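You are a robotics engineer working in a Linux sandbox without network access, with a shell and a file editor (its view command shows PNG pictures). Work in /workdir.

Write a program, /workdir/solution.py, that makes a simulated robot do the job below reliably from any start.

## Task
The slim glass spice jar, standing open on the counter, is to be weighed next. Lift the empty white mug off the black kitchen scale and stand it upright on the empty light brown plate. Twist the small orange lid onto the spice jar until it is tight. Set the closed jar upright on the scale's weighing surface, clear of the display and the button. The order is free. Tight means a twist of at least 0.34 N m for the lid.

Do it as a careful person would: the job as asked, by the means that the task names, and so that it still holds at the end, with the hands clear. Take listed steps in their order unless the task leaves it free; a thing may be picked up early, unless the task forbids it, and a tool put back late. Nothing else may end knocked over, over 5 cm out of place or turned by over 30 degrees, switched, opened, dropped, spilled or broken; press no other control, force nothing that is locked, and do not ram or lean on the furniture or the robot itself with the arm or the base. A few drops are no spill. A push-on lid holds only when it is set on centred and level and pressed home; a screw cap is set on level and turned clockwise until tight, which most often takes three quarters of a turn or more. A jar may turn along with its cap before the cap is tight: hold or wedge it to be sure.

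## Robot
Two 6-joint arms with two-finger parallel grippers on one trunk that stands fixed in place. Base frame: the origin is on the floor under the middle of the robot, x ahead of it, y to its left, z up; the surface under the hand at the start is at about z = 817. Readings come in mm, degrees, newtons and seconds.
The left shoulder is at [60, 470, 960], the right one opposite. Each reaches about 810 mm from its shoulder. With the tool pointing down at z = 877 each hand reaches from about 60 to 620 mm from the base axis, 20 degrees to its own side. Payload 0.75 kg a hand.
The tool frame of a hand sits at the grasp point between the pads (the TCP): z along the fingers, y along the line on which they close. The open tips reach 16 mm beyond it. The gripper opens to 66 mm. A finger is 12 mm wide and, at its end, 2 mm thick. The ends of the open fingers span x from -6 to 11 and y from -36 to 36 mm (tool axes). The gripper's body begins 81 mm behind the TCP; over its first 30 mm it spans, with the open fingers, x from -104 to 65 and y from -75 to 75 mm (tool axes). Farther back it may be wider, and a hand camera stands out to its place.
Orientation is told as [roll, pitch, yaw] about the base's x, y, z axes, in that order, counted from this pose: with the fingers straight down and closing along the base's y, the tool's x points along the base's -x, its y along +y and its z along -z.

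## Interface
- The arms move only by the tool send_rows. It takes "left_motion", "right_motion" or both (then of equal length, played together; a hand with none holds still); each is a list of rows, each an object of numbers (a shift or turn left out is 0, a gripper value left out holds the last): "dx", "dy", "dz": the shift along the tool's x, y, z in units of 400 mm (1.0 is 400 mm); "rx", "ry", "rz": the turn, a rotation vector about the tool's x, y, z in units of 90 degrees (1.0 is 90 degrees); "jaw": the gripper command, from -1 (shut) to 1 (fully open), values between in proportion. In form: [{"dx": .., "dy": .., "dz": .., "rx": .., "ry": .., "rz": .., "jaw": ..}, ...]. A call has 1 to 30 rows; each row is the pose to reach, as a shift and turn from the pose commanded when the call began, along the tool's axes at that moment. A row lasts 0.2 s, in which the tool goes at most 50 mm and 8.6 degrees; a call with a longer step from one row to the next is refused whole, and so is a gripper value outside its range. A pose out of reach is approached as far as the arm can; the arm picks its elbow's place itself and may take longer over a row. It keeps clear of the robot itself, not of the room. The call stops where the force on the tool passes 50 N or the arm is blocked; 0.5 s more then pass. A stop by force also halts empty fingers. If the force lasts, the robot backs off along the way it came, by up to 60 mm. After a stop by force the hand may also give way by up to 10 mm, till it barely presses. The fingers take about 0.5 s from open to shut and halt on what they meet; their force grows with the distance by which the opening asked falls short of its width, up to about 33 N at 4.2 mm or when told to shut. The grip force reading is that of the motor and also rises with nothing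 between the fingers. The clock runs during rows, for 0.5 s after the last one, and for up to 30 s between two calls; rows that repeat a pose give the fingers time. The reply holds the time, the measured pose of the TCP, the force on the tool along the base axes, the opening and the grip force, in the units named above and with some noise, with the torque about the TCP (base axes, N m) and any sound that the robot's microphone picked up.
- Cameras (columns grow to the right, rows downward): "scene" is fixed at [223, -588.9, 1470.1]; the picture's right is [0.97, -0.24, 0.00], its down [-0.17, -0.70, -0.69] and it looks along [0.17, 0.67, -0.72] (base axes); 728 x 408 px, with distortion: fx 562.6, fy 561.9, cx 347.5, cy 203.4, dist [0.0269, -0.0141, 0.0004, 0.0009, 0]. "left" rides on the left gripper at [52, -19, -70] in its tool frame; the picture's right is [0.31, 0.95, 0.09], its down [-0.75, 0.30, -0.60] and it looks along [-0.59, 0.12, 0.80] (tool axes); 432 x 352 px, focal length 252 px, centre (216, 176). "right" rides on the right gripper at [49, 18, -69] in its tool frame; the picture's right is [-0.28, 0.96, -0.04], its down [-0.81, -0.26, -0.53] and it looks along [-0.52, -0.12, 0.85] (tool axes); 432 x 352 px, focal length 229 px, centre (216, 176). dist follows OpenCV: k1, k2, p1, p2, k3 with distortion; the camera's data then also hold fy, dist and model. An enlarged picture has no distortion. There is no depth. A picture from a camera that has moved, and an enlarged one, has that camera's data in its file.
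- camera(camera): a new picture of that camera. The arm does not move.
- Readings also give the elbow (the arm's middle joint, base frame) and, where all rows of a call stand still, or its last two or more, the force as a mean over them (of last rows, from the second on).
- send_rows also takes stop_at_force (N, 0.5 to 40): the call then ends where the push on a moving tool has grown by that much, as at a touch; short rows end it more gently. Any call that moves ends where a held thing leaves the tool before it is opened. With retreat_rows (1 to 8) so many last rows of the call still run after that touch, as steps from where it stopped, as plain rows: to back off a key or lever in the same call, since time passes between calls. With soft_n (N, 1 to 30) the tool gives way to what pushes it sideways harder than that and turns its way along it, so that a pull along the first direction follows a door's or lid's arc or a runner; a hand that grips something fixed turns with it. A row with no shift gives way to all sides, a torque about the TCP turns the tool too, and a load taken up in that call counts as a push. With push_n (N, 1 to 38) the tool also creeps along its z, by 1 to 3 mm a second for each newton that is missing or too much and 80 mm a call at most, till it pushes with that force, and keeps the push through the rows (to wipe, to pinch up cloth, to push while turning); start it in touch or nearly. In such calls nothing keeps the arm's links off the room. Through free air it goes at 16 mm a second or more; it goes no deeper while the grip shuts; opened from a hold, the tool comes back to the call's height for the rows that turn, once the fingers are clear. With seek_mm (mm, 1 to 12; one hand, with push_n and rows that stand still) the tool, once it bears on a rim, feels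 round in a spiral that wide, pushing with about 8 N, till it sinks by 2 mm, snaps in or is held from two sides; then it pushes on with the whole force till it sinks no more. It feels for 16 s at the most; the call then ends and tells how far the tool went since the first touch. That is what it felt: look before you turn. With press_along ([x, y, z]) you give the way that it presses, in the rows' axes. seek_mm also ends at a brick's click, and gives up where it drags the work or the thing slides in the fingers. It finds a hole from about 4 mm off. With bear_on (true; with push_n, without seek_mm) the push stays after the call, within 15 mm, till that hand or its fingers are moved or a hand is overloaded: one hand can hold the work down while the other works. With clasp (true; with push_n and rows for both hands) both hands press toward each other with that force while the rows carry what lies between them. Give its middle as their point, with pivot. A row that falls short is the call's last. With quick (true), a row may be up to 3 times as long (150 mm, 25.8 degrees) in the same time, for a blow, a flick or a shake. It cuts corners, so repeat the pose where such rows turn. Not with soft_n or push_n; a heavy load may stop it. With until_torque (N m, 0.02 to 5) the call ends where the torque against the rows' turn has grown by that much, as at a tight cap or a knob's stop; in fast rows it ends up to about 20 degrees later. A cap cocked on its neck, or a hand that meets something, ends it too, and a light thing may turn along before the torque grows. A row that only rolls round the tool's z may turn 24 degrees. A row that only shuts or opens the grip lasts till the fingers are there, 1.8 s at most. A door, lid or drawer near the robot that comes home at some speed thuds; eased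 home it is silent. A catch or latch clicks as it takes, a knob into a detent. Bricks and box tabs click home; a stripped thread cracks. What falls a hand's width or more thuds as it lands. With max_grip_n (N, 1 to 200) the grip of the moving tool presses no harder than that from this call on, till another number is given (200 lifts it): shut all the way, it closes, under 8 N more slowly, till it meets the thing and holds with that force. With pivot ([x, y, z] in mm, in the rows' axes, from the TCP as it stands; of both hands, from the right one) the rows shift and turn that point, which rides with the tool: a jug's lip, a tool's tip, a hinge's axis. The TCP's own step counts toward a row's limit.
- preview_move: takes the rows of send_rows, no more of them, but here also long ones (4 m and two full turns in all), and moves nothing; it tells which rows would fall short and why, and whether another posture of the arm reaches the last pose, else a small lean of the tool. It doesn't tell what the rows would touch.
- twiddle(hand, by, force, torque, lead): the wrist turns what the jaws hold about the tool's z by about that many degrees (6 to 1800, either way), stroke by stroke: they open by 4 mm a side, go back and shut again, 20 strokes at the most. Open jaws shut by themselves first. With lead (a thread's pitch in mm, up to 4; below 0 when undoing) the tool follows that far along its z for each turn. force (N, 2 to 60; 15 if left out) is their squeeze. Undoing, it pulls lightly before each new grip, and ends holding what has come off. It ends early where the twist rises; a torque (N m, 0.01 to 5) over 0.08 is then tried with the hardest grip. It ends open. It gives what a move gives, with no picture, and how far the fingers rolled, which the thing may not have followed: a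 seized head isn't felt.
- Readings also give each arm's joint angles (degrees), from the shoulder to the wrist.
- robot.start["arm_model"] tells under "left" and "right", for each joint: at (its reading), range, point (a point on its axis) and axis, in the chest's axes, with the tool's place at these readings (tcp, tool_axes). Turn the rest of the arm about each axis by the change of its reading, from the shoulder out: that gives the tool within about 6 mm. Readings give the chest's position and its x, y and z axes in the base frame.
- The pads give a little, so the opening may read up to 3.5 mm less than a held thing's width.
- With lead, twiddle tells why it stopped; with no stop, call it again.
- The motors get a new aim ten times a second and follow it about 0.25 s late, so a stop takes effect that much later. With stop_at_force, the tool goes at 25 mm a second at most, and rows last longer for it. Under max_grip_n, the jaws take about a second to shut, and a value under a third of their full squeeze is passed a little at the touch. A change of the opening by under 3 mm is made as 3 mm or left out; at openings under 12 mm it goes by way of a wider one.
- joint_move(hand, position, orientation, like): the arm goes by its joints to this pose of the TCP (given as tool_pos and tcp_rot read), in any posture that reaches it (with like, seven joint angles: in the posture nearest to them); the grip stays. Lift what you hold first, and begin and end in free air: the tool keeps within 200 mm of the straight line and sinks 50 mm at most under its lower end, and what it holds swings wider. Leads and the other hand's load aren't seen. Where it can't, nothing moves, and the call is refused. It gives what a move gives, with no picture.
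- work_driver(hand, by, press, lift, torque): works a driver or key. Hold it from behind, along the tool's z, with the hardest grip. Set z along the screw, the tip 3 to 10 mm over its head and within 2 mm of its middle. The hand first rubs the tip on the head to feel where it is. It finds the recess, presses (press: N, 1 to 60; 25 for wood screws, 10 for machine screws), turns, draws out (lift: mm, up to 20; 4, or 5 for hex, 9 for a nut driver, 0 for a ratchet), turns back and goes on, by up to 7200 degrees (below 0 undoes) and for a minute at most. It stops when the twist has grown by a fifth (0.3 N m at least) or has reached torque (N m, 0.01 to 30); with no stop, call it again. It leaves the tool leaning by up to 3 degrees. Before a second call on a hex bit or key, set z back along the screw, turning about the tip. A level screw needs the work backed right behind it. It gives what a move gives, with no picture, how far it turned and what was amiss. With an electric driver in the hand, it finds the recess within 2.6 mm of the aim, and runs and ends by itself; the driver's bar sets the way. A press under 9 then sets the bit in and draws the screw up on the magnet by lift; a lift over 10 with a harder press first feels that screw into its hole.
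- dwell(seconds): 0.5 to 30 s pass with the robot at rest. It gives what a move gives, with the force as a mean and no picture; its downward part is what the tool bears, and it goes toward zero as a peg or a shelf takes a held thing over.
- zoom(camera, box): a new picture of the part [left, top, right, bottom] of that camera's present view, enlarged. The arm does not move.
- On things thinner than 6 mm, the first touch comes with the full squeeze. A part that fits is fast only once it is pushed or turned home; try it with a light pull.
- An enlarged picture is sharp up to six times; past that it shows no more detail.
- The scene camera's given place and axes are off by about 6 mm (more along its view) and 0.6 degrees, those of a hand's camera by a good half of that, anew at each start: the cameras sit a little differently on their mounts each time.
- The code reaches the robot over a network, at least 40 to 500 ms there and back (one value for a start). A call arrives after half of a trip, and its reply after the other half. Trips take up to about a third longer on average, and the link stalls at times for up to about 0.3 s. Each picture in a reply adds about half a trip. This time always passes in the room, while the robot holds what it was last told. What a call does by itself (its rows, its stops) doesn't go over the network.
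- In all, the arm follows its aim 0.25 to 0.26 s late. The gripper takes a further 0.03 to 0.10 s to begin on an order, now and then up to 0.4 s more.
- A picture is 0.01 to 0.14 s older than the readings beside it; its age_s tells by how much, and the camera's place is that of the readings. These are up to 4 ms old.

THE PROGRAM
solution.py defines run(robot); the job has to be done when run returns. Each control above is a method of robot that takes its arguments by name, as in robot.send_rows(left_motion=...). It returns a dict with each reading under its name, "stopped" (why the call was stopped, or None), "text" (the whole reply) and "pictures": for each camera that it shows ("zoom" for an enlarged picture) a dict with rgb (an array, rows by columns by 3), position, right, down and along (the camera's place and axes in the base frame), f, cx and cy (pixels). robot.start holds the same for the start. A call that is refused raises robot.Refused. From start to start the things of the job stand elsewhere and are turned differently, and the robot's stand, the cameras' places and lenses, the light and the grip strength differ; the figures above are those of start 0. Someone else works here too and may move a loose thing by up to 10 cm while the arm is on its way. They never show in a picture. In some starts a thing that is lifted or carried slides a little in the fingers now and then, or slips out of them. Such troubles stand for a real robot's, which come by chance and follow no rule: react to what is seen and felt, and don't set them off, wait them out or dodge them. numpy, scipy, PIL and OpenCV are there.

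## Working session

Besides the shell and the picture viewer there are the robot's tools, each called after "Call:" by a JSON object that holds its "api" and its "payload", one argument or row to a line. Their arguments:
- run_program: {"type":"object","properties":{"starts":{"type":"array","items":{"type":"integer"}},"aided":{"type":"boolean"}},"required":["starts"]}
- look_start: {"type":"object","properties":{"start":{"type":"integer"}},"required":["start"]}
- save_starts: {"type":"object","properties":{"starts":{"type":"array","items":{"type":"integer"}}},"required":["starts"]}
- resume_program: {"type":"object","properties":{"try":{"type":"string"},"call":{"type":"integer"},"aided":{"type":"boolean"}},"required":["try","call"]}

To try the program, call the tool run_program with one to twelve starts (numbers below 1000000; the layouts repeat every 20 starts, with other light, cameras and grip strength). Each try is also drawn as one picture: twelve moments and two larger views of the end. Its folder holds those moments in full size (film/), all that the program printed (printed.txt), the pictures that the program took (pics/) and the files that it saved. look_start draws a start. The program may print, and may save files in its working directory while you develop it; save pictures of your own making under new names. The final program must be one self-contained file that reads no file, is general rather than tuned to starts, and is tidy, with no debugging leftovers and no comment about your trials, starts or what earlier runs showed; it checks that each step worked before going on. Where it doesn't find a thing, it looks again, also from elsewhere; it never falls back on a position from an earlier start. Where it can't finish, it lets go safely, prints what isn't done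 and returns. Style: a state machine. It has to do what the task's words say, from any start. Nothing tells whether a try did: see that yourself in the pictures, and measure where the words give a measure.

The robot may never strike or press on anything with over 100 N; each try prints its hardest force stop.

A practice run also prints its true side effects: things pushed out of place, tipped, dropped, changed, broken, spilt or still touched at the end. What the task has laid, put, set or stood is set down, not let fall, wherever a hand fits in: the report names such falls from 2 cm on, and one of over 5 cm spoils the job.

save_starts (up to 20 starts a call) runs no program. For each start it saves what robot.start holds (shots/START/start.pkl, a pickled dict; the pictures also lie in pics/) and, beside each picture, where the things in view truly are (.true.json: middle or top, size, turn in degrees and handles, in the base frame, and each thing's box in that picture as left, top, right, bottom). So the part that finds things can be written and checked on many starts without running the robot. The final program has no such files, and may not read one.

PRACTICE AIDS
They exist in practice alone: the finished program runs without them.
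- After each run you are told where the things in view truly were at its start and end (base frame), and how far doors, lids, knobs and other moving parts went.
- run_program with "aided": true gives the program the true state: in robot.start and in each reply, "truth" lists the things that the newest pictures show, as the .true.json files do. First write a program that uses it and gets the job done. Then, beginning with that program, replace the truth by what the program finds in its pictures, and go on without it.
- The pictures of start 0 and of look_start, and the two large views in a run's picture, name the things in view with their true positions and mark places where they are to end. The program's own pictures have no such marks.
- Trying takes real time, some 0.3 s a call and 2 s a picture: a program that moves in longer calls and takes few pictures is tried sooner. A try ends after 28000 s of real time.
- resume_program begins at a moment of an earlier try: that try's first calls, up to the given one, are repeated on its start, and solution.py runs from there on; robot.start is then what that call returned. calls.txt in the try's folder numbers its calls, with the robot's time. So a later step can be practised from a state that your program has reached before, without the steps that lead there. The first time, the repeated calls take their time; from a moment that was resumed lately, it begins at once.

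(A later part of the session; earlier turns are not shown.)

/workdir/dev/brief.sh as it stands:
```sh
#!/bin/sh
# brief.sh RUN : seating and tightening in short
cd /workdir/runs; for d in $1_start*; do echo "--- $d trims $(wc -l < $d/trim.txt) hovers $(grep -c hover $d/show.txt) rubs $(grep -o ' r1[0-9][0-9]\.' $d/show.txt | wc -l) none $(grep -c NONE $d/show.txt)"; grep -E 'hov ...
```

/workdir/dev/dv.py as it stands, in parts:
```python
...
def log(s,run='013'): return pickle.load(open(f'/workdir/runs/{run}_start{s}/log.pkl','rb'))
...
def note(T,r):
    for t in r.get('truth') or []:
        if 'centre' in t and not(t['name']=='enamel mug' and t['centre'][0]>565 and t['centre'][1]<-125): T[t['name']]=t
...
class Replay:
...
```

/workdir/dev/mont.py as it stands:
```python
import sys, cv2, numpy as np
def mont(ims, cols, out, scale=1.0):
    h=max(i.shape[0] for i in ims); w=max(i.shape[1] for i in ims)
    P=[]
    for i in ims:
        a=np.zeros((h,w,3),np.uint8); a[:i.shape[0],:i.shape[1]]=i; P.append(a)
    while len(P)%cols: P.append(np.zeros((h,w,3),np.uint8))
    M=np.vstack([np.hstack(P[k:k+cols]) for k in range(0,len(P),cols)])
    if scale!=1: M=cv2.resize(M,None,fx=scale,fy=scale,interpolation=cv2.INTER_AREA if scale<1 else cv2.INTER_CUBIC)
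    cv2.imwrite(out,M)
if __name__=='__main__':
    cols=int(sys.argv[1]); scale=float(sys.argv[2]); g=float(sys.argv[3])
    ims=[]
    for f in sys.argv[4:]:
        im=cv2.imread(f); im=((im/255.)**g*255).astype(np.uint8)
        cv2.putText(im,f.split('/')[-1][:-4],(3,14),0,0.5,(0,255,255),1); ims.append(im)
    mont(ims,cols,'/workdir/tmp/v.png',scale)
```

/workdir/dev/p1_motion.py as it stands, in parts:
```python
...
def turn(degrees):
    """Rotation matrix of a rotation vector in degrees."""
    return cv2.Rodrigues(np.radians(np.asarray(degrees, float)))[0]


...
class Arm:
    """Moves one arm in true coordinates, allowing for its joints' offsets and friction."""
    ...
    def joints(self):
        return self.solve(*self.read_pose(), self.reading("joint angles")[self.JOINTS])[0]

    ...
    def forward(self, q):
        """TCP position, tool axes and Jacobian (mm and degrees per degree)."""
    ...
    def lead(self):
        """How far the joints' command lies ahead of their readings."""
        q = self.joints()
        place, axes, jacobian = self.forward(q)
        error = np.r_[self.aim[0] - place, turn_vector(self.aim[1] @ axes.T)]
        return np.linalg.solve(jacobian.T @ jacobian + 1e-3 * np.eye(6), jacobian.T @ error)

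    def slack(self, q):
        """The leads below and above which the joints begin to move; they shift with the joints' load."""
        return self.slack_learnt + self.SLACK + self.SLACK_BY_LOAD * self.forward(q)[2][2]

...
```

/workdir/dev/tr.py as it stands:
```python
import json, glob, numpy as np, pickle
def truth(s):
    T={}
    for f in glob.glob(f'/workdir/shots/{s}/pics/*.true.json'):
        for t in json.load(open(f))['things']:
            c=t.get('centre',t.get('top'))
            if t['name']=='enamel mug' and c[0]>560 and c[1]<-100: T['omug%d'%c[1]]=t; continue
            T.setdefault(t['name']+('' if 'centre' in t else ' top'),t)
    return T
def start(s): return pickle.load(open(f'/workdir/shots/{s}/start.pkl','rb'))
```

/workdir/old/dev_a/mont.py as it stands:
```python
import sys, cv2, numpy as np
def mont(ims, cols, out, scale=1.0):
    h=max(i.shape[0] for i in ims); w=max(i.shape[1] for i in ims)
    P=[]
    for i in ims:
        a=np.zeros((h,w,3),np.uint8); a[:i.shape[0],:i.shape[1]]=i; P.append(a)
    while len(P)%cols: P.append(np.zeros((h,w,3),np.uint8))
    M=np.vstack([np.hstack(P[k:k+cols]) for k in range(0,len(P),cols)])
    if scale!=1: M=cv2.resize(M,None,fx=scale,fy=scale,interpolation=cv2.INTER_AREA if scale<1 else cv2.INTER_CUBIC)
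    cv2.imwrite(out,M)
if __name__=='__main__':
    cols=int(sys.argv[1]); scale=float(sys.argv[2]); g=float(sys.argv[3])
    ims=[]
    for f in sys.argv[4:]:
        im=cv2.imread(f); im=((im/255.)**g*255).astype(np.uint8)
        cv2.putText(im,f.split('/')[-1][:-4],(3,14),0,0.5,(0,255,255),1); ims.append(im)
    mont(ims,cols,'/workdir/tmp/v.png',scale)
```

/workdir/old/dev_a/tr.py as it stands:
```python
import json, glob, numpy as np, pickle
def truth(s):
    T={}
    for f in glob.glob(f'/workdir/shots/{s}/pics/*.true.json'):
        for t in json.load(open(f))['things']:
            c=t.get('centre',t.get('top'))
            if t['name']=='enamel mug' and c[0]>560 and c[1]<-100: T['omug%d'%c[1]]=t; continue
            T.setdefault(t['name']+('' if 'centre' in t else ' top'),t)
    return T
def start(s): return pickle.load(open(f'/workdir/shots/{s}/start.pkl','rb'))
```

Call:
{"api": "run_program", "payload": {
  "starts": [56,60,61,63,65,68,72,78],
  "aided": true
}}

```text
start 56: the program ran to its end; ended at 442 s after 363 calls; force stops 0; side effects: none; picture: runs/020_start56/film.png
truly, at the start (base frame, mm): enamel mug middle [448.0, -2.0, 878.0], turned 85.0 degrees; plate top [422.0, 193.0, 829.0], turned -76.0 degrees; spice jar middle [347.0, -152.0, 870.0], turned 86.0 degrees; kitchen scale tare button middle [338.0, -63.0, 839.0], slid to -0.0 (shut 0.0, open 2.0); kitchen scale middle [429.0, -16.0, 829.0], turned -95.0 degrees; plate middle [422.0, 193.0, 832.0], turned -76.0 degrees; lid middle [499.0, -267.0, 829.0], turned 64.0 degrees; teaspoon middle [622.0, -124.0, 827.0], turned 93.0 degrees; enamel mug middle [607.0, -289.0, 860.0], turned 146.0 degrees
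truly, at the end (base frame, mm): enamel mug middle [419.0, 201.0, 869.0], turned 88.0 degrees; spice jar middle [447.0, -18.0, 888.0], turned 64.0 degrees; kitchen scale pan top [447.0, -17.0, 838.0], turned -95.0 degrees; plate middle [422.0, 193.0, 832.0], turned -76.0 degrees; kitchen scale tare button middle [338.0, -63.0, 839.0], slid to -0.0 (shut 0.0, open 2.0); lid middle [447.0, -18.0, 933.0], turned 146.0 degrees; enamel mug middle [603.0, -414.0, 860.0], turned -144.0 degrees; enamel mug middle [607.0, -289.0, 860.0], turned 146.0 degrees; measuring jug middle [628.0, 441.0, 893.0], turned -41.0 degrees; kitchen scale middle [429.0, -16.0, 829.0], turned -95.0 degrees
truly, parts that move: kitchen scale tare button slides from 0 (shut) to 2 (open) mm: -0 at the start, -0 to -0 on the way, -0 at the end; toaster browning dial turns from 0 (shut) to 250 (open) degrees: 100 at the start, 100 to 100 on the way, 100 at the end; toaster cancel button slides from 0 (shut) to 2 (open) mm: -0 at the start, -0 to -0 on the way, -0 at the end; toaster lever slides from 0 (shut) to 76 (open) mm: -0 at the start, -0 to -0 on the way, -0 at the end; kettle switch turns from 0 (shut) to 14 (open) degrees: 0 at the start, 0 to 0 on the way, 0 at the end; utensil drawer slides from 0 (shut) to 380 (open) mm: 0 at the start, 0 to 0 on the way, 0 at the end; timer dial turns from 0 (shut) to 355 (open) degrees: 0 at the start, 0 to 0 on the way, 0 at the end; kettle lid turns from 0 (shut) to 82 (open) degrees: -0 at the start, -0 to -0 on the way, -0 at the end
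The job is done.

start 60: the program ran to its end; ended at 266 s after 217 calls; force stops 0; side effects: none; picture: runs/020_start60/film.png
truly, at the start (base frame, mm): enamel mug middle [462.0, 23.0, 875.0], turned 89.0 degrees; plate top [423.0, 279.0, 825.0], turned -76.0 degrees; spice jar middle [377.0, -167.0, 867.0], turned -56.0 degrees; kitchen scale tare button middle [357.0, -46.0, 836.0], slid to -0.0 (shut 0.0, open 2.0); kitchen scale middle [444.0, 8.0, 826.0], turned -91.0 degrees; lid middle [497.0, -238.0, 826.0], turned 61.0 degrees; plate middle [423.0, 279.0, 828.0], turned -76.0 degrees; enamel mug middle [636.0, -253.0, 857.0], turned 150.0 degrees; teaspoon middle [653.0, -84.0, 824.0], turned 124.0 degrees; enamel mug middle [641.0, -378.0, 857.0], turned -140.0 degrees; toaster browning dial middle [723.0, -123.0, 855.0], turned to 100.0 degrees (shut 0.0, open 250.0); toaster cancel button middle [727.0, -63.0, 855.0], slid to -0.0 (shut 0.0, open 2.0); utensil drawer middle [541.0, -184.0, 633.0], slid to 0.0 (shut 0.0, open 380.0)
truly, at the end (base frame, mm): enamel mug middle [427.0, 288.0, 865.0], turned 82.0 degrees; spice jar middle [466.0, 9.0, 885.0], turned -55.0 degrees; kitchen scale pan top [462.0, 8.0, 835.0], turned -91.0 degrees; plate middle [423.0, 279.0, 828.0], turned -76.0 degrees; kitchen scale tare button middle [357.0, -46.0, 836.0], slid to -0.0 (shut 0.0, open 2.0); lid middle [466.0, 9.0, 929.0], turned 147.0 degrees; measuring jug middle [610.0, 481.0, 889.0], turned -34.0 degrees; dish brush middle [363.0, -711.0, 836.0], turned 77.0 degrees; kitchen scale middle [444.0, 8.0, 826.0], turned -91.0 degrees; enamel mug middle [641.0, -378.0, 857.0], turned -140.0 degrees; enamel mug middle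 [636.0, -253.0, 857.0], turned 150.0 degrees
truly, parts that move: kitchen scale tare button slides from 0 (shut) to 2 (open) mm: -0 at the start, -0 to -0 on the way, -0 at the end; toaster browning dial turns from 0 (shut) to 250 (open) degrees: 100 at the start, 100 to 100 on the way, 100 at the end; toaster cancel button slides from 0 (shut) to 2 (open) mm: -0 at the start, -0 to -0 on the way, -0 at the end; utensil drawer slides from 0 (shut) to 380 (open) mm: 0 at the start, 0 to 0 on the way, 0 at the end; toaster lever slides from 0 (shut) to 76 (open) mm: -0 at the start, -0 to -0 on the way, -0 at the end; kettle switch turns from 0 (shut) to 14 (open) degrees: 0 at the start, 0 to 0 on the way, 0 at the end; timer dial turns from 0 (shut) to 355 (open) degrees: 0 at the start, 0 to 0 on the way, 0 at the end; right hob knob turns from 0 (shut) to 175 (open) degrees: 0 at the start, 0 to 0 on the way, 0 at the end
The job is done.

start 61: the program ran to its end; ended at 268 s after 197 calls; force stops 0; side effects: none; picture: runs/020_start61/film.png
truly, at the start (base frame, mm): enamel mug middle [431.0, 58.0, 871.0], turned 107.0 degrees; plate top [429.0, 298.0, 822.0], turned 84.0 degrees; spice jar middle [386.0, -122.0, 863.0], turned -92.0 degrees; kitchen scale pan top [435.0, 44.0, 831.0], turned -73.0 degrees; kitchen scale tare button middle [353.0, -40.0, 832.0], slid to -0.0 (shut 0.0, open 2.0); kitchen scale middle [418.0, 38.0, 822.0], turned -73.0 degrees; lid middle [463.0, -171.0, 822.0], turned 137.0 degrees; plate middle [429.0, 298.0, 825.0], turned 84.0 degrees; teaspoon middle [621.0, -69.0, 820.0], turned 123.0 degrees; enamel mug middle [649.0, -212.0, 853.0], turned 154.0 degrees; enamel mug middle [662.0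, -337.0, 853.0], turned -136.0 degrees; toaster cancel button middle [727.0, -17.0, 851.0], slid to -0.0 (shut 0.0, open 2.0); toaster browning dial middle [727.0, -77.0, 851.0], turned to 100.0 degrees (shut 0.0, open 250.0); utensil drawer middle [549.0, -149.0, 629.0], slid to 0.0 (shut 0.0, open 380.0)
truly, at the end (base frame, mm): enamel mug middle [427.0, 309.0, 862.0], turned 106.0 degrees; plate top [429.0, 298.0, 822.0], turned 84.0 degrees; spice jar middle [438.0, 41.0, 881.0], turned -93.0 degrees; kitchen scale pan top [435.0, 44.0, 831.0], turned -73.0 degrees; plate middle [429.0, 298.0, 825.0], turned 84.0 degrees; lid middle [438.0, 41.0, 925.0], turned -144.0 degrees; kitchen scale tare button middle [353.0, -40.0, 832.0], slid to -0.0 (shut 0.0, open 2.0); dish brush middle [385.0, -669.0, 832.0], turned 89.0 degrees; kitchen scale middle [418.0, 38.0, 822.0], turned -73.0 degrees; measuring jug middle [579.0, 541.0, 885.0], turned -27.0 degrees; enamel mug middle [662.0, -337.0, 853.0], turned -136.0 degrees
truly, parts that move: kitchen scale tare button slides from 0 (shut) to 2 (open) mm: -0 at the start, -0 to -0 on the way, -0 at the end; toaster cancel button slides from 0 (shut) to 2 (open) mm: -0 at the start, -0 to -0 on the way, -0 at the end; toaster browning dial turns from 0 (shut) to 250 (open) degrees: 100 at the start, 100 to 100 on the way, 100 at the end; utensil drawer slides from 0 (shut) to 380 (open) mm: 0 at the start, 0 to 0 on the way, 0 at the end; toaster lever slides from 0 (shut) to 76 (open) mm: -0 at the start, -0 to -0 on the way, -0 at the end; right hob knob turns from 0 (shut) to 175 (open) degrees: 0 at the start, 0 to 0 on the way, 0 at the end; timer dial turns from 0 (shut) to 355 (open) degrees: 0 at the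 start, 0 to 0 on the way, 0 at the end; kettle switch turns from 0 (shut) to 14 (open) degrees: 0 at the start, 0 to 0 on the way, 0 at the end
The job is done.

start 63: the program ran to its end; ended at 882 s after 899 calls; force stops 0; side effects: spice jar is still touched; spice jar/cap is still touched; picture: runs/020_start63/film.png
truly, at the start (base frame, mm): enamel mug middle [442.0, -50.0, 885.0], turned 75.0 degrees; plate top [533.0, 205.0, 836.0], turned -117.0 degrees; spice jar middle [330.0, -174.0, 877.0], turned -164.0 degrees; kitchen scale tare button middle [323.0, -91.0, 846.0], slid to -0.0 (shut 0.0, open 2.0); kitchen scale middle [421.0, -60.0, 836.0], turned -105.0 degrees; lid middle [434.0, -245.0, 836.0], turned 125.0 degrees; enamel mug middle [601.0, -295.0, 867.0], turned 146.0 degrees; plate middle [533.0, 205.0, 839.0], turned -117.0 degrees; enamel mug middle [597.0, -420.0, 867.0], turned -144.0 degrees; teaspoon middle [587.0, -174.0, 834.0], turned 45.0 degrees; toaster browning dial middle [696.0, -171.0, 865.0], turned to 100.0 degrees (shut 0.0, open 250.0); toaster cancel button middle [704.0, -112.0, 865.0], slid to -0.0 (shut 0.0, open 2.0); dish brush middle [306.0, -671.0, 847.0], turned 75.0 degrees
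truly, at the end (base frame, mm): enamel mug middle [536.0, 210.0, 876.0], turned 71.0 degrees; plate top [534.0, 205.0, 836.0], turned -117.0 degrees; spice jar middle [334.0, -174.0, 877.0], turned -168.0 degrees; kitchen scale pan top [438.0, -65.0, 845.0], turned -105.0 degrees; lid middle [340.0, -174.0, 936.0], turned 126.0 degrees; kitchen scale tare button middle [323.0, -91.0, 846.0], slid to -0.0 (shut 0.0, open 2.0); kitchen scale middle [421.0, -60.0, 836.0], turned -105.0 degrees; teaspoon middle [587.0, -174.0, 834.0], turned 45.0 degrees; enamel mug middle [601.0, -295.0, 867.0], turned 146.0 degrees; toaster browning dial middle [696.0, -171.0, 865.0], turned to 100.0 degrees (shut 0.0, open 250.0); enamel mug middle [597.0, -420.0, 867.0], turned -144.0 degrees; toaster cancel button middle [704.0, -112.0, 865.0], slid to -0.0 (shut 0.0, open 2.0); plate middle [534.0, 205.0, 839.0], turned -117.0 degrees
truly, parts that move: kitchen scale tare button slides from 0 (shut) to 2 (open) mm: -0 at the start, -0 to -0 on the way, -0 at the end; toaster browning dial turns from 0 (shut) to 250 (open) degrees: 100 at the start, 100 to 100 on the way, 100 at the end; toaster cancel button slides from 0 (shut) to 2 (open) mm: -0 at the start, -0 to -0 on the way, -0 at the end; toaster lever slides from 0 (shut) to 76 (open) mm: -0 at the start, -0 to -0 on the way, -0 at the end; kettle switch turns from 0 (shut) to 14 (open) degrees: 0 at the start, 0 to 0 on the way, 0 at the end; kettle lid turns from 0 (shut) to 82 (open) degrees: -0 at the start, -0 to -0 on the way, -0 at the end; timer dial turns from 0 (shut) to 355 (open) degrees: 0 at the start, 0 to 0 on the way, 0 at the end; utensil drawer slides from 0 (shut) to 380 (open) mm: 0 at the start,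 0 to 0 on the way, 0 at the end
seat_lid: the lid does not go down on the neck
seat_lid: the lid does not go down on the neck
seat_lid: the lid does not go down on the neck
es) < 5):
       ~~~~~~~~~~^^^^^^^^^^^^^^^^^^
  File "solution.py", line 1487, in g
    r = f(self, *a, **k); after(self, r, *a, **k); return r
  File "solution.py", line 1053, in lower
    arm.move(np.r_[(here if stalls else place)[:2], here[2] - step], axes)
    ~~~~~~~~^^^^^^^^^^^^^^^^^^^^^^^^^^^^^^^^^^^^^^^^^^^^^^^^^^^^^^^^^^^^^^
  File "solution.py", line 239, in move
    self.follow(path, width, 2 if within else 0)
    ~~~~~~~~~~~^^^^^^^^^^^^^^^^^^^^^^^^^^^^^^^^^
  File "solution.py", line 229, in follow
    stopped = self.send(poses + poses[-1:] * settle, width)
  File "solution.py", line 213, in send
    reply = self.link.call("send_rows", **{f"{self.side}_motion": rows}, **options)
  File "solution.py", line 279, in call
    reply = getattr(self.robot, name)(**arguments)
  File "solution.py", line 1525, in f
    assert len(s.log) < 900
           ^^^^^^^^^^^^^^^^
AssertionError

start 65: the program ran to its end; ended at 238 s after 202 calls; force stops 0; side effects: none; picture: runs/020_start65/film.png
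truly, at the start (base frame, mm): enamel mug middle [442.0, 47.0, 869.0], turned 85.0 degrees; plate top [488.0, 231.0, 819.0], turned -95.0 degrees; spice jar middle [370.0, -100.0, 861.0], turned -108.0 degrees; kitchen scale pan top [441.0, 32.0, 829.0], turned -95.0 degrees; kitchen scale tare button middle [333.0, -14.0, 830.0], slid to -0.0 (shut 0.0, open 2.0); kitchen scale middle [423.0, 34.0, 820.0], turned -95.0 degrees; plate middle [488.0, 231.0, 822.0], turned -95.0 degrees; lid middle [476.0, -189.0, 820.0], turned 33.0 degrees; teaspoon middle [595.0, -99.0, 818.0], turned 46.0 degrees; enamel mug middle [609.0, -224.0, 851.0], turned 148.0 degrees; enamel mug middle [609.0, -349.0, 851.0], turned -142.0 degrees; toaster cancel button middle [708.0, -38.0, 849.0], slid to -0.0 (shut 0.0, open 2.0)
truly, at the end (base frame, mm): enamel mug middle [489.0, 244.0, 859.0], turned 84.0 degrees; plate top [488.0, 231.0, 819.0], turned -95.0 degrees; spice jar middle [444.0, 33.0, 879.0], turned -108.0 degrees; kitchen scale pan top [441.0, 32.0, 829.0], turned -95.0 degrees; plate middle [488.0, 231.0, 822.0], turned -95.0 degrees; dish brush middle [336.0, -646.0, 830.0], turned 94.0 degrees; lid middle [444.0, 33.0, 923.0], turned 143.0 degrees; kitchen scale tare button middle [333.0, -14.0, 830.0], slid to -0.0 (shut 0.0, open 2.0); kitchen scale middle [423.0, 34.0, 820.0], turned -95.0 degrees; enamel mug middle [609.0, -349.0, 851.0], turned -142.0 degrees; enamel mug middle [609.0, -224.0, 851.0], turned 148.0 degrees; measuring jug middle [593.0, 535.0, 883.0], turned -64.0 degrees
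truly, parts that move: kitchen scale tare button slides from 0 (shut) to 2 (open) mm: -0 at the start, -0 to -0 on the way, -0 at the end; toaster cancel button slides from 0 (shut) to 2 (open) mm: -0 at the start, -0 to -0 on the way, -0 at the end; toaster browning dial turns from 0 (shut) to 250 (open) degrees: 100 at the start, 100 to 100 on the way, 100 at the end; toaster lever slides from 0 (shut) to 76 (open) mm: -0 at the start, -0 to -0 on the way, -0 at the end; kettle switch turns from 0 (shut) to 14 (open) degrees: 0 at the start, 0 to 0 on the way, 0 at the end; utensil drawer slides from 0 (shut) to 380 (open) mm: 0 at the start, 0 to 0 on the way, 0 at the end; timer dial turns from 0 (shut) to 355 (open) degrees: 0 at the start, 0 to 0 on the way, 0 at the end
The job is done.

start 68: the program ran to its end; ended at 246 s after 197 calls; force stops 0; side effects: none; picture: runs/020_start68/film.png
truly, at the start (base frame, mm): enamel mug middle [477.0, -31.0, 885.0], turned 68.0 degrees; plate top [560.0, 154.0, 836.0], turned -5.0 degrees; spice jar middle [385.0, -185.0, 877.0], turned 66.0 degrees; kitchen scale tare button middle [354.0, -57.0, 846.0], slid to -0.0 (shut 0.0, open 2.0); kitchen scale middle [455.0, -38.0, 836.0], turned -112.0 degrees; plate middle [560.0, 154.0, 839.0], turned -5.0 degrees; lid middle [550.0, -227.0, 836.0], turned 119.0 degrees; enamel mug middle [646.0, -309.0, 867.0], turned 145.0 degrees; teaspoon middle [644.0, -148.0, 834.0], turned 36.0 degrees; enamel mug middle [641.0, -434.0, 867.0], turned -145.0 degrees
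truly, at the end (base frame, mm): enamel mug middle [569.0, 166.0, 876.0], turned 70.0 degrees; plate top [560.0, 154.0, 836.0], turned -5.0 degrees; spice jar middle [472.0, -46.0, 895.0], turned 67.0 degrees; kitchen scale pan top [471.0, -45.0, 845.0], turned -112.0 degrees; kitchen scale tare button middle [354.0, -57.0, 846.0], slid to -0.0 (shut 0.0, open 2.0); lid middle [472.0, -46.0, 940.0], turned -137.0 degrees; dish brush middle [348.0, -684.0, 847.0], turned 99.0 degrees; plate middle [560.0, 154.0, 839.0], turned -5.0 degrees; kitchen scale middle [455.0, -38.0, 836.0], turned -112.0 degrees; enamel mug middle [646.0, -309.0, 867.0], turned 145.0 degrees; enamel mug middle [641.0, -434.0, 867.0], turned -145.0 degrees
truly, parts that move: kitchen scale tare button slides from 0 (shut) to 2 (open) mm: -0 at the start, -0 to -0 on the way, -0 at the end; toaster browning dial turns from 0 (shut) to 250 (open) degrees: 100 at the start, 100 to 100 on the way, 100 at the end; toaster cancel button slides from 0 (shut) to 2 (open) mm: -0 at the start, -0 to -0 on the way, -0 at the end; toaster lever slides from 0 (shut) to 76 (open) mm: -0 at the start, -0 to -0 on the way, -0 at the end; utensil drawer slides from 0 (shut) to 380 (open) mm: 0 at the start, 0 to 0 on the way, 0 at the end; kettle switch turns from 0 (shut) to 14 (open) degrees: 0 at the start, 0 to 0 on the way, 0 at the end; timer dial turns from 0 (shut) to 355 (open) degrees: 0 at the start, 0 to 0 on the way, 0 at the end
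The job is done.

start 72: the program ran to its end; ended at 344 s after 260 calls; force stops 0; side effects: none; picture: runs/020_start72/film.png
truly, at the start (base frame, mm): enamel mug middle [419.0, 74.0, 874.0], turned 98.0 degrees; plate top [359.0, 332.0, 825.0], turned -132.0 degrees; spice jar middle [405.0, -68.0, 866.0], turned -30.0 degrees; kitchen scale middle [404.0, 56.0, 825.0], turned -82.0 degrees; kitchen scale tare button middle [326.0, -10.0, 836.0], slid to -0.0 (shut 0.0, open 2.0); plate middle [359.0, 332.0, 828.0], turned -132.0 degrees; teaspoon middle [583.0, -2.0, 824.0], turned 106.0 degrees; lid middle [520.0, -89.0, 825.0], turned 152.0 degrees; toaster cancel button middle [702.0, 54.0, 854.0], slid to -0.0 (shut 0.0, open 2.0); toaster browning dial middle [706.0, -6.0, 854.0], turned to 100.0 degrees (shut 0.0, open 250.0); enamel mug middle [635.0, -145.0, 856.0], turned 157.0 degrees
truly, at the end (base frame, mm): enamel mug middle [359.0, 343.0, 865.0], turned 100.0 degrees; spice jar middle [423.0, 57.0, 884.0], turned -30.0 degrees; kitchen scale pan top [422.0, 59.0, 834.0], turned -82.0 degrees; plate middle [359.0, 332.0, 828.0], turned -132.0 degrees; lid middle [423.0, 57.0, 929.0], turned -63.0 degrees; dish brush middle [410.0, -619.0, 836.0], turned 91.0 degrees; kitchen scale middle [404.0, 56.0, 825.0], turned -82.0 degrees; kitchen scale tare button middle [326.0, -10.0, 836.0], slid to -0.0 (shut 0.0, open 2.0); measuring jug middle [553.0, 569.0, 889.0], turned -18.0 degrees
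truly, parts that move: kitchen scale tare button slides from 0 (shut) to 2 (open) mm: -0 at the start, -0 to -0 on the way, -0 at the end; toaster cancel button slides from 0 (shut) to 2 (open) mm: -0 at the start, -0 to -0 on the way, -0 at the end; toaster browning dial turns from 0 (shut) to 250 (open) degrees: 100 at the start, 100 to 100 on the way, 100 at the end; utensil drawer slides from 0 (shut) to 380 (open) mm: 0 at the start, 0 to 0 on the way, 0 at the end; kettle switch turns from 0 (shut) to 14 (open) degrees: 0 at the start, 0 to 0 on the way, 0 at the end; toaster lever slides from 0 (shut) to 76 (open) mm: -0 at the start, -0 to -0 on the way, -0 at the end; timer dial turns from 0 (shut) to 355 (open) degrees: 0 at the start, 0 to 0 on the way, 0 at the end
The job is done.

start 78: the program ran to its end; ended at 296 s after 269 calls; force stops 0; side effects: none; picture: runs/020_start78/film.png
truly, at the start (base frame, mm): enamel mug middle [471.0, 19.0, 873.0], turned 89.0 degrees; plate top [538.0, 250.0, 824.0], turned -9.0 degrees; spice jar middle [428.0, -151.0, 865.0], turned 160.0 degrees; kitchen scale tare button middle [366.0, -50.0, 834.0], slid to -0.0 (shut 0.0, open 2.0); kitchen scale middle [453.0, 4.0, 824.0], turned -91.0 degrees; lid middle [486.0, -203.0, 824.0], turned 137.0 degrees; plate middle [538.0, 250.0, 827.0], turned -9.0 degrees; teaspoon middle [645.0, -103.0, 822.0], turned 135.0 degrees; enamel mug middle [664.0, -242.0, 855.0], turned 147.0 degrees
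truly, at the end (base frame, mm): enamel mug middle [538.0, 262.0, 864.0], turned 92.0 degrees; spice jar middle [476.0, 2.0, 883.0], turned 160.0 degrees; kitchen scale pan top [471.0, 4.0, 833.0], turned -91.0 degrees; dish brush middle [388.0, -631.0, 835.0], turned 91.0 degrees; plate middle [541.0, 250.0, 827.0], turned -9.0 degrees; kitchen scale tare button middle [366.0, -50.0, 834.0], slid to -0.0 (shut 0.0, open 2.0); lid middle [476.0, 2.0, 928.0], turned -99.0 degrees; kitchen scale middle [453.0, 4.0, 824.0], turned -91.0 degrees
truly, parts that move: kitchen scale tare button slides from 0 (shut) to 2 (open) mm: -0 at the start, -0 to 0.9 on the way, -0 at the end; toaster browning dial turns from 0 (shut) to 250 (open) degrees: 100 at the start, 100 to 100 on the way, 100 at the end; toaster cancel button slides from 0 (shut) to 2 (open) mm: -0 at the start, -0 to -0 on the way, -0 at the end; utensil drawer slides from 0 (shut) to 380 (open) mm: 0 at the start, 0 to 0 on the way, 0 at the end; toaster lever slides from 0 (shut) to 76 (open) mm: -0 at the start, -0 to -0 on the way, -0 at the end; timer dial turns from 0 (shut) to 355 (open) degrees: 0 at the start, 0 to 0 on the way, 0 at the end; kettle switch turns from 0 (shut) to 14 (open) degrees: 0 at the start, 0 to 0 on the way, 0 at the end
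The job is done.
```

```bash
cd /workdir; sh dev/brief.sh 020; awk '$1>60 && $1<215' runs/020_start63/show.txt | sed 's/ r1[0-9]/ /g' | cut -c1-400
```

```text
--- 020_start56 trims 54 hovers 3 rubs 88 none 0
97 hover Rz 126.8 [ 5. -1. 106.] tilt 2 0 rel 8 jyaw 86 jz 0
154 hover Rz 125.8 [ 7. -1. 105.] tilt 3 0 rel 8 jyaw 87 jz 0
209 hover Rz 126.6 [ 1. -1. 106.] tilt 3 0 rel 9 jyaw 87 jz 0
217 seated Rz 108.2 [ 0. 0. 89.] tilt 1 1 rel 9 jyaw 87 jz 0
317 tight turned 302 w 40.9 37.4 Rz 104.2 30 35 36 42 40 38 46 55 64 69 65 58 61 57 [-1. 0. 86.] tilt 0 0 rel 279 jyaw 64 jz 0
--- 020_start60 trims 52 hovers 1 rubs 0 none 0
96 hover Rz 124.7 [ 0. -2. 104.] tilt 2 0 rel 248 jyaw -56 jz 0
102 seated Rz 108.1 [ 0. 0. 88.] tilt 0 0 rel 249 jyaw -55 jz 0
174 tight turned 277 w 41.5 37.4 Rz 107.1 19 19 17 23 17 29 30 29 30 23 26 49 70 78 [ 0. 0. 85.] tilt 0 0 rel 159 jyaw -55 jz 0
--- 020_start61 trims 43 hovers 1 rubs 0 none 0
99 hover Rz 124.8 [ 0. 0. 104.] tilt 2 0 rel 141 jyaw -92 jz 0
106 seated Rz 108.7 [ 0. 1. 88.] tilt 0 0 rel 141 jyaw -92 jz 0
160 tight turned 276 w 42.3 37.8 Rz 106.5 8 3 9 8 -0 8 7 10 11 11 17 9 9 87 [ 0. 0. 85.] tilt 0 0 rel 52 jyaw -92 jz 0
--- 020_start63 trims 108 hovers 12 rubs 484 none 0
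102 hover Rz 125.2 [ 3. 0. 104.] tilt 2 0 rel 67 jyaw -164 jz 0
161 hover Rz 126.0 [ 3. 0. 105.] tilt 3 0 rel 66 jyaw -165 jz 0
223 hover Rz 124.2 [ 5. -1. 104.] tilt 3 0 rel 67 jyaw -165 jz 0
335 hover Rz 125.9 [ 4. 0. 105.] tilt 2 0 rel 66 jyaw -166 jz 0
390 hover Rz 125.9 [ 4. 0. 106.] tilt 3 1 rel 65 jyaw -166 jz 0
449 hover Rz 125.9 [ 5. -1. 106.] tilt 2 1 rel 65 jyaw -166 jz 0
558 hover Rz 128.7 [ 3. 0. 106.] tilt 2 0 rel 66 jyaw -167 jz 0
615 hover Rz 129.0 [ 2. 0. 106.] tilt 2 0 rel 66 jyaw -167 jz 0
678 hover Rz 128.6 [ 3. 1. 105.] tilt 3 0 rel 67 jyaw -167 jz 0
786 hover Rz 126.5 [ 4. -1. 106.] tilt 2 0 rel 67 jyaw -167 jz 0
841 hover Rz 125.7 [ 5. -1. 105.] tilt 3 0 rel 66 jyaw -168 jz 0
896 hover Rz 126.3 [ 5. 0. 106.] tilt 2 0 rel 66 jyaw -168 jz 0
--- 020_start65 trims 41 hovers 1 rubs 0 none 0
103 hover Rz 125.2 [ -1. 0. 104.] tilt 1 0 rel 200 jyaw -108 jz 0
110 seated Rz 109.6 [-1. 0. 88.] tilt 1 1 rel 200 jyaw -108 jz 0
165 tight turned 274 w 42.1 38.0 Rz 106.7 9 5 4 3 10 7 10 9 11 8 5 19 44 71 [ 0. 1. 85.] tilt 1 0 rel 109 jyaw -108 jz 0
--- 020_start68 trims 36 hovers 1 rubs 0 none 0
89 hover Rz 124.0 [ 0. 1. 103.] tilt 2 0 rel 292 jyaw 66 jz 0
95 seated Rz 108.9 [-1. 0. 88.] tilt 0 0 rel 294 jyaw 68 jz 0
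162 tight turned 277 w 41.0 37.4 Rz 107.9 18 16 21 25 24 24 27 22 23 26 29 26 51 90 [ 0. 0. 86.] tilt 0 0 rel 204 jyaw 67 jz 0
--- 020_start72 trims 59 hovers 1 rubs 8 none 0
109 hover Rz 125.2 [ -2. 0. 104.] tilt 1 0 rel 63 jyaw -30 jz 0
128 seated Rz 109.6 [ 0. 0. 89.] tilt 1 1 rel 64 jyaw -30 jz 0
226 tight turned 337 w 42.0 37.8 Rz 105.5 16 14 23 21 18 21 22 26 24 24 25 26 41 71 [ 0. 0. 86.] tilt 0 0 rel 33 jyaw -30 jz 0
--- 020_start78 trims 55 hovers 2 rubs 44 none 0
101 hover Rz 126.4 [ 6. -2. 104.] tilt 2 0 rel 349 jyaw 160 jz 0
164 hover Rz 125.6 [ -2. -1. 104.] tilt 2 0 rel 349 jyaw 160 jz 0
172 seated Rz 109.6 [-1. 0. 89.] tilt 1 0 rel 349 jyaw 160 jz 0
235 tight turned 276 w 42.0 37.8 Rz 107.5 9 4 13 10 7 17 20 19 19 20 25 46 69 93 [ 0. -1. 86.] tilt 0 0 rel 260 jyaw 160 jz 0
63   lower -0.790891184015436 19.0/4 12.3/6 8.0/5 3.3/4 -1.0/6 -1.0/9 -0.8/11
70   look left mug71 plate79
70 == place_mug t98 m[ 3.4 -1.3 -5.2] j[ 3.1 -3.8 -4.7] l[ 1.9 -3.3 -4.7]
73   look scene mug63 plate73 scale80 lid77 jar46
75   look left scale70 jar47
77   look left scale56 jar50
79   look left jar48
81   grip left 41.3 32.8
83   look left jar60
83 == hold_jar t115 m[ 3.5 -1.5 -3.6] j[ 1.9 -1.9 -3.1] l[ 1.6 -3.4 -3.1]
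86   look right lid86 jar38
89   look right lid82 jar42
94   grip right 37.7 33.0
94 == take_lid t131 m[ 2.9 -1.7 -2.1] j[ 1.7 -2.1 -1.6]
97   watch lid q92 sh65 w 37.7 low 128 tilt 2 true 126 0 [ 3. -3.]
98   look right jar43
102 hover turned 0 w 41.3 37.7 Rz 125.2 lid-jar [  3.   0. 104.] tilt 2 0 rel 67 jyaw -164 jz 0
105   lower 11.619578617264096 12.0/9 11.7/4 11.6/13
154   watch 0.0(4,2) 0.0(4,2) 0.0(4,2) 0.0(4,3) 0.0(4,2) 9.8(4,2) 9.8(3,2) 9.7(4,1) 9.8(4,1) 9.8(4,1) 9.8(4,2) 9.7(3,1) 9.7(3,0) 9.7(3,0) 9.7(3,0) 9.7(4,1) 9.7(4,1) 9.7(5,1) 9.7(4,0) 9.8(3,0) 9.8(3,0) 9.7(3,0) 9.6(4,0) 9.7(4,1) 9.7(4,1) 9.7(4,1) 9.7(3,0) 9.7(3,0) 9.5(3,0) 9.3(4,1) 9.3(5,1) 9.5(5,1) 9.6(4,0) 9.6(4,0) 9.6(4,0) 9.5(3,0) 9.5(4,1) 9.4(4,0) 9.5(4,0) 9.5(5,1) 9.7(3,0) 9.7(3,0) 9.6(3,-1) 
155   look right
161 hover turned 0 w 41.3 37.7 Rz 126.0 lid-jar [  3.   0. 105.] tilt 3 0 rel 66 jyaw -165 jz 0
165   lower 11.755366381224007 13.2/5 12.3/12 11.8/14 11.8/17
214   watch 9.7(4,1) 9.6(4,1) 9.6(4,1) 9.7(4,2) 9.6(4,2) 9.6(4,2) 9.6(4,2) 9.6(4,2) 9.8(4,1) 9.8(4,1) 9.7(4,1) 9.5(3,1) 9.6(3,0) 9.5(2,0) 9.4(3,0) 9.6(3,0) 9.6(4,0) 9.7(4,1) 9.5(4,0) 9.5(3,0) 9.5(3,0) 9.4(3,0) 9.4(3,0) 9.3(3,1) 9.5(4,1) 9.7(3,0) 9.5(3,0) 9.4(2,0) 9.3(2,0) 9.3(3,0) 9.3(3,0) 9.3(3,0) 9.5(3,0) 9.4(2,0) 9.4(2,0) 9.2(3,0) 9.2(3,0) 9.2(3,0) 9.3(3,0) 9.3(3,1) 9.5(2,0) 9.3(2,0) 9.1(2,0) 8
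```

```bash
cd /workdir/dev; python3 - <<'EOF'
from dv import *
L=log(78,'020')
for i,(n,kw,r) in enumerate(L):
    for t in r.get('truth') or []:
        if 'tare' in t['name']:
            v=[x for k,x in t.items() if k in('at','position','slid','joint','value')]
            if i==0: print(t)
            s=str({k:x for k,x in t.items() if k not in('box','boxes','name')})
            if i and s[:150]!=last: print(i,s[:150],r.get('left_tool_pos'),r.get('left_tcp_rot'))
            last=s[:150]
EOF
grep '==' ../runs/020_start78/show.txt | cut -c1-40 | tr '\n' ' '
```

```text
{'name': 'kitchen scale tare button', 'centre': [366.0, -50.0, 834.0], 'handles': [[366.0, -50.0, 836.0]], 'moves': 'slides', 'axis': [0.0, 0.0, -1.0], 'now': -0.0, 'shut_open': [0.0, 2.0]}
33 {'centre': [366.0, -50.0, 833.0], 'handles': [[366.0, -50.0, 835.0]], 'moves': 'slides', 'axis': [0.0, 0.0, -1.0], 'now': 0.9, 'shut_open': [0.0, 2.0] [374.4, -47.0, 890.8] [0.8, -14.5, -57.0]
34 {'centre': [366.0, -50.0, 834.0], 'handles': [[366.0, -50.0, 836.0]], 'moves': 'slides', 'axis': [0.0, 0.0, -1.0], 'now': -0.0, 'shut_open': [0.0, 2.0 [374.4, -46.1, 908.3] [0.9, -14.2, -57.0]
20 == survey t42 m[-0.8 -0.7 -1.4] j[-2. 33 == take_mug t56 m[ 1.7  0.6 -1.7] j[- 71 == place_mug t90 m[ 2.6  0.6 -2.6] j[ 85 == hold_jar t108 m[ 2.9 -0.  -0.4] j[ 91 == take_lid t118 m[ 3.2  0.6 -0.5] j[ 173 == seat_lid t186 m[ 3.2  0.6 -0.5] j 265 == place_jar t291 m[ 3.4  0.6 -0.5]  
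```

```bash
cd /workdir/dev; for s in 56 63 78; do echo $s $(awk '$3==0.8 && $1<230 {print $1":"$4","$5","$6}' ../runs/020_start$s/trim.txt); grep -E 'watch.* lid q|look right' ../runs/020_start$s/show.txt | awk '$1>88 && $1<230' | sed 's/r1[0-9][0-9][^ ]* //g' | cut -c1-110; done; python3 - <<'EOF'
from dv import *
np.set_printoptions(precision=2)
for s,a,b in ((63,102,150),):
    L=log(s,'020'); T={}; R=Replay(L); A=Arm(R,'right')
    for i,(n,kw,r) in enumerate(L[:b]):
        note(T,r)
        if 'right_motion' in kw:
            R.reading=r; p0,m0=A.aim; row=kw['right_motion'][-1]; A.aim=(p0+m0@[row[k]*400 for k in('dx','dy','dz')],m0@turn([row[k]*90 for k in('rx','ry','rz')]))
        if i==a: p1=np.array(r['right_tool_pos']); l0=np.array(T['lid']['centre']); j0=np.array(T['spice jar']['centre']); q0=A.joints()
        if a<=i<a+6 or i>=b-9: print(i,(A.aim[0]-p1).round(),np.array(r['right_tool_pos'])-p1,'lid',(np.array(T['lid']['centre'])-l0)[:2],'jar',(np.array(T['spice jar']['centre'])-j0)[:2],'lead',A.lead(),r['right_ft_force'])
    print(A.slack(A.joints())); print(A.forward(A.joints())[2][:3])
EOF
```

```text
56 95:-1.8,0.6,-2.1 96:-0.5,0.8,-2.3 97:-0.4,0.6,0.0 152:0.9,-0.6,-0.3 153:0.8,-0.2,-0.5 154:-0.1,0.4,-1.0 209:-0.1,-0.7,-0.1
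93   watch lid q92 sh67 w 37.8 low 121 tilt 2 true 122 0 [-0.  2.]
94   look right jar42
150   watch lid q93 sh65 w 37.6 low 128 tilt 1 true 129 2 [-2.  4.]
151   look right jar38
207   watch lid q93 sh65 w 37.6 low 128 tilt 0 true 129 3 [-3.  5.]
208   look right jar53
63 99:1.0,0.1,0.0 100:1.0,0.2,0.9 101:0.9,0.3,0.9 102:0.1,-0.1,0.0 156:0.9,-0.4,-0.1 157:-0.6,-0.7,-0.7 158:0.6,1.2,2.9 159:-0.5,0.1,-1.0 160:-1.1,-1.0,-1.5 161:0.2,-0.0,1.1 216:0.3,0.1,-2.9 217:0.6,0.1,-1.9 218:0.6,-0.1,2.2 219:1.0,0.2,-1.4 220:-0.4,0.6,-0.9 221:0.0,1.0,0.7 222:0.9,-0.4,0.9 223:0.4,-0.6,-0.6
89   look right lid82 jar42
97   watch lid q92 sh65 w 37.7 low 128 tilt 2 true 126 0 [ 3. -3.]
98   look right jar43
154   watch lid q93 sh64 w 37.7 low 128 tilt 2 true 125 4 [ 1. -2.]
155   look right
214   watch lid q94 sh63 w 37.7 low 126 tilt 2 true 123 4 [ 1. -1.]
215   look right jar38
78 96:-1.0,-0.2,-0.4 97:-1.0,-0.2,-0.4 98:1.0,-0.2,-0.6 99:-1.0,0.2,-1.1 100:-0.2,-0.9,-1.1 101:0.5,-0.1,0.8 156:2.3,0.6,-2.9 157:1.5,0.4,-0.8 158:1.7,0.5,1.5 159:1.6,0.4,1.3 160:-1.6,-0.0,-0.2 161:0.1,0.9,-2.3 162:-0.6,-1.6,-0.5 163:0.7,0.8,-0.6
89   look right lid82 jar55
94   watch lid q93 sh64 w 38.0 low 125 tilt 2 true 124 0 [ 3. -2.]
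95   look right jar52
154   watch lid q92 sh64 w 38.0 low 126 tilt 0 true 124 2 [ 3. -3.]
155   look right jar67
102 [-1.  1. 14.] [0. 0. 0.] lid [0. 0.] jar [0. 0.] lead [ 0.22 -2.07  0.08  0.06 -0.08  0.2 ] [12.0, 11.0, 0.8]
103 [-1.  1. -4.] [-0.3  0.9 -5. ] lid [0. 0.] jar [0. 0.] lead [ 0.11 -0.26  0.2   0.07 -0.14 -0.07] [1.9, 1.8, 9.2]
104 [ 0. -0.  5.] [ 0.   0.9 -5.3] lid [0. 1.] jar [0. 0.] lead [-0.17 -1.87  0.52  0.08 -0.42 -0.22] [8.3, 10.7, 4.4]
105 [ -0.  -1. -12.] [ 0.1  1.  -5.4] lid [0. 1.] jar [0. 0.] lead [-0.18  0.59  0.41  0.1  -0.23 -0.17] [-0.5, 0.9, 12.6]
106 [  1.   3. -10.] [ 0.5  1.6 -5.4] lid [0. 1.] jar [0. 0.] lead [ 0.08  0.74 -0.19  0.01 -0.09  0.02] [-7.9, -8.8, 8.3]
107 [  3.   3. -10.] [ 0.9  2.3 -5.2] lid [1. 2.] jar [0. 0.] lead [-0.15  0.79 -0.21  0.01 -0.1  -0.1 ] [-8.8, -9.2, 9.7]
141 [ -0.  -8. -10.] [-2.4 -0.6 -5.6] lid [-2. -1.] jar [-3. -1.] lead [-0.87  0.13  0.64 -0.28  0.28 -0.54] [2.0, 7.4, 11.5]
142 [  5.  -7. -10.] [-2.  -0.6 -5.6] lid [-2. -1.] jar [-2. -1.] lead [-1.04  0.66 -0.12 -0.63  0.26 -0.3 ] [-10.7, -2.8, 7.1]
143 [  7.  -3. -10.] [ 1.4  1.1 -5.6] lid [1. 1.] jar [0. 0.] lead [-0.72  0.66 -0.13 -0.52 -0.05 -0.03] [-10.2, -6.4, 7.8]
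144 [  5.   1. -10.] [ 2.   1.6 -5.7] lid [2. 1.] jar [1. 1.] lead [-0.2   0.73 -0.25 -0.31 -0.11  0.04] [-8.6, -9.8, 8.3]
145 [ -0.   2. -10.] [ 2.   1.9 -5.7] lid [2. 1.] jar [1. 1.] lead [ 0.26  0.26  0.44 -0.07 -0.29  0.12] [4.4, 0.6, 14.3]
146 [ -4.  -1. -10.] [ 0.5  1.1 -5.7] lid [1. 1.] jar [-1.  0.] lead [ 0.23 -0.11  0.98  0.15 -0.06 -0.07] [9.9, 9.2, 16.9]
147 [ -5.  -6. -10.] [-2.6 -0.7 -5.5] lid [-3. -1.] jar [-3. -1.] lead [-0.17 -0.12  1.02 -0.21  0.06 -0.38] [10.3, 13.0, 15.6]
148 [ -1.  -9. -10.] [-2.8 -1.  -5.5] lid [-3. -1.] jar [-3. -1.] lead [-0.79 -0.06  0.93 -0.45  0.06 -0.43] [6.8, 14.6, 15.6]
149 [  4.  -9. -10.] [-2.6 -1.2 -5.5] lid [-3. -2.] jar [-3. -1.] lead [-1.13  0.7  -0.17 -0.76  0.43 -0.35] [-11.0, -1.2, 6.2]
[[-0.15 -2.04 -0.55 -0.06 -0.19 -0.12]
 [ 0.15 -0.1   0.15  0.14  0.09  0.12]]
[[-5.16 -0.15 -3.57 -2.34 -2.47 -0.  ]
 [ 4.68 -0.15 -3.7   2.36 -2.46  0.  ]
 [ 0.   -6.96 -4.91  0.21  0.06  0.  ]]
```

```bash
cd /workdir/runs && python3 ../dev/mont.py 4 1.1 1.0 020_start56/v094r.jpg 020_start56/v151r.jpg 020_start56/v208r.jpg 020_start63/v083l.jpg 020_start63/v098r.jpg 020_start78/v095r.jpg 020_start78/v155r.jpg 020_start78/v085l.jpg; cd ..; ls tmp/v.png
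```

```text
tmp/v.png
```

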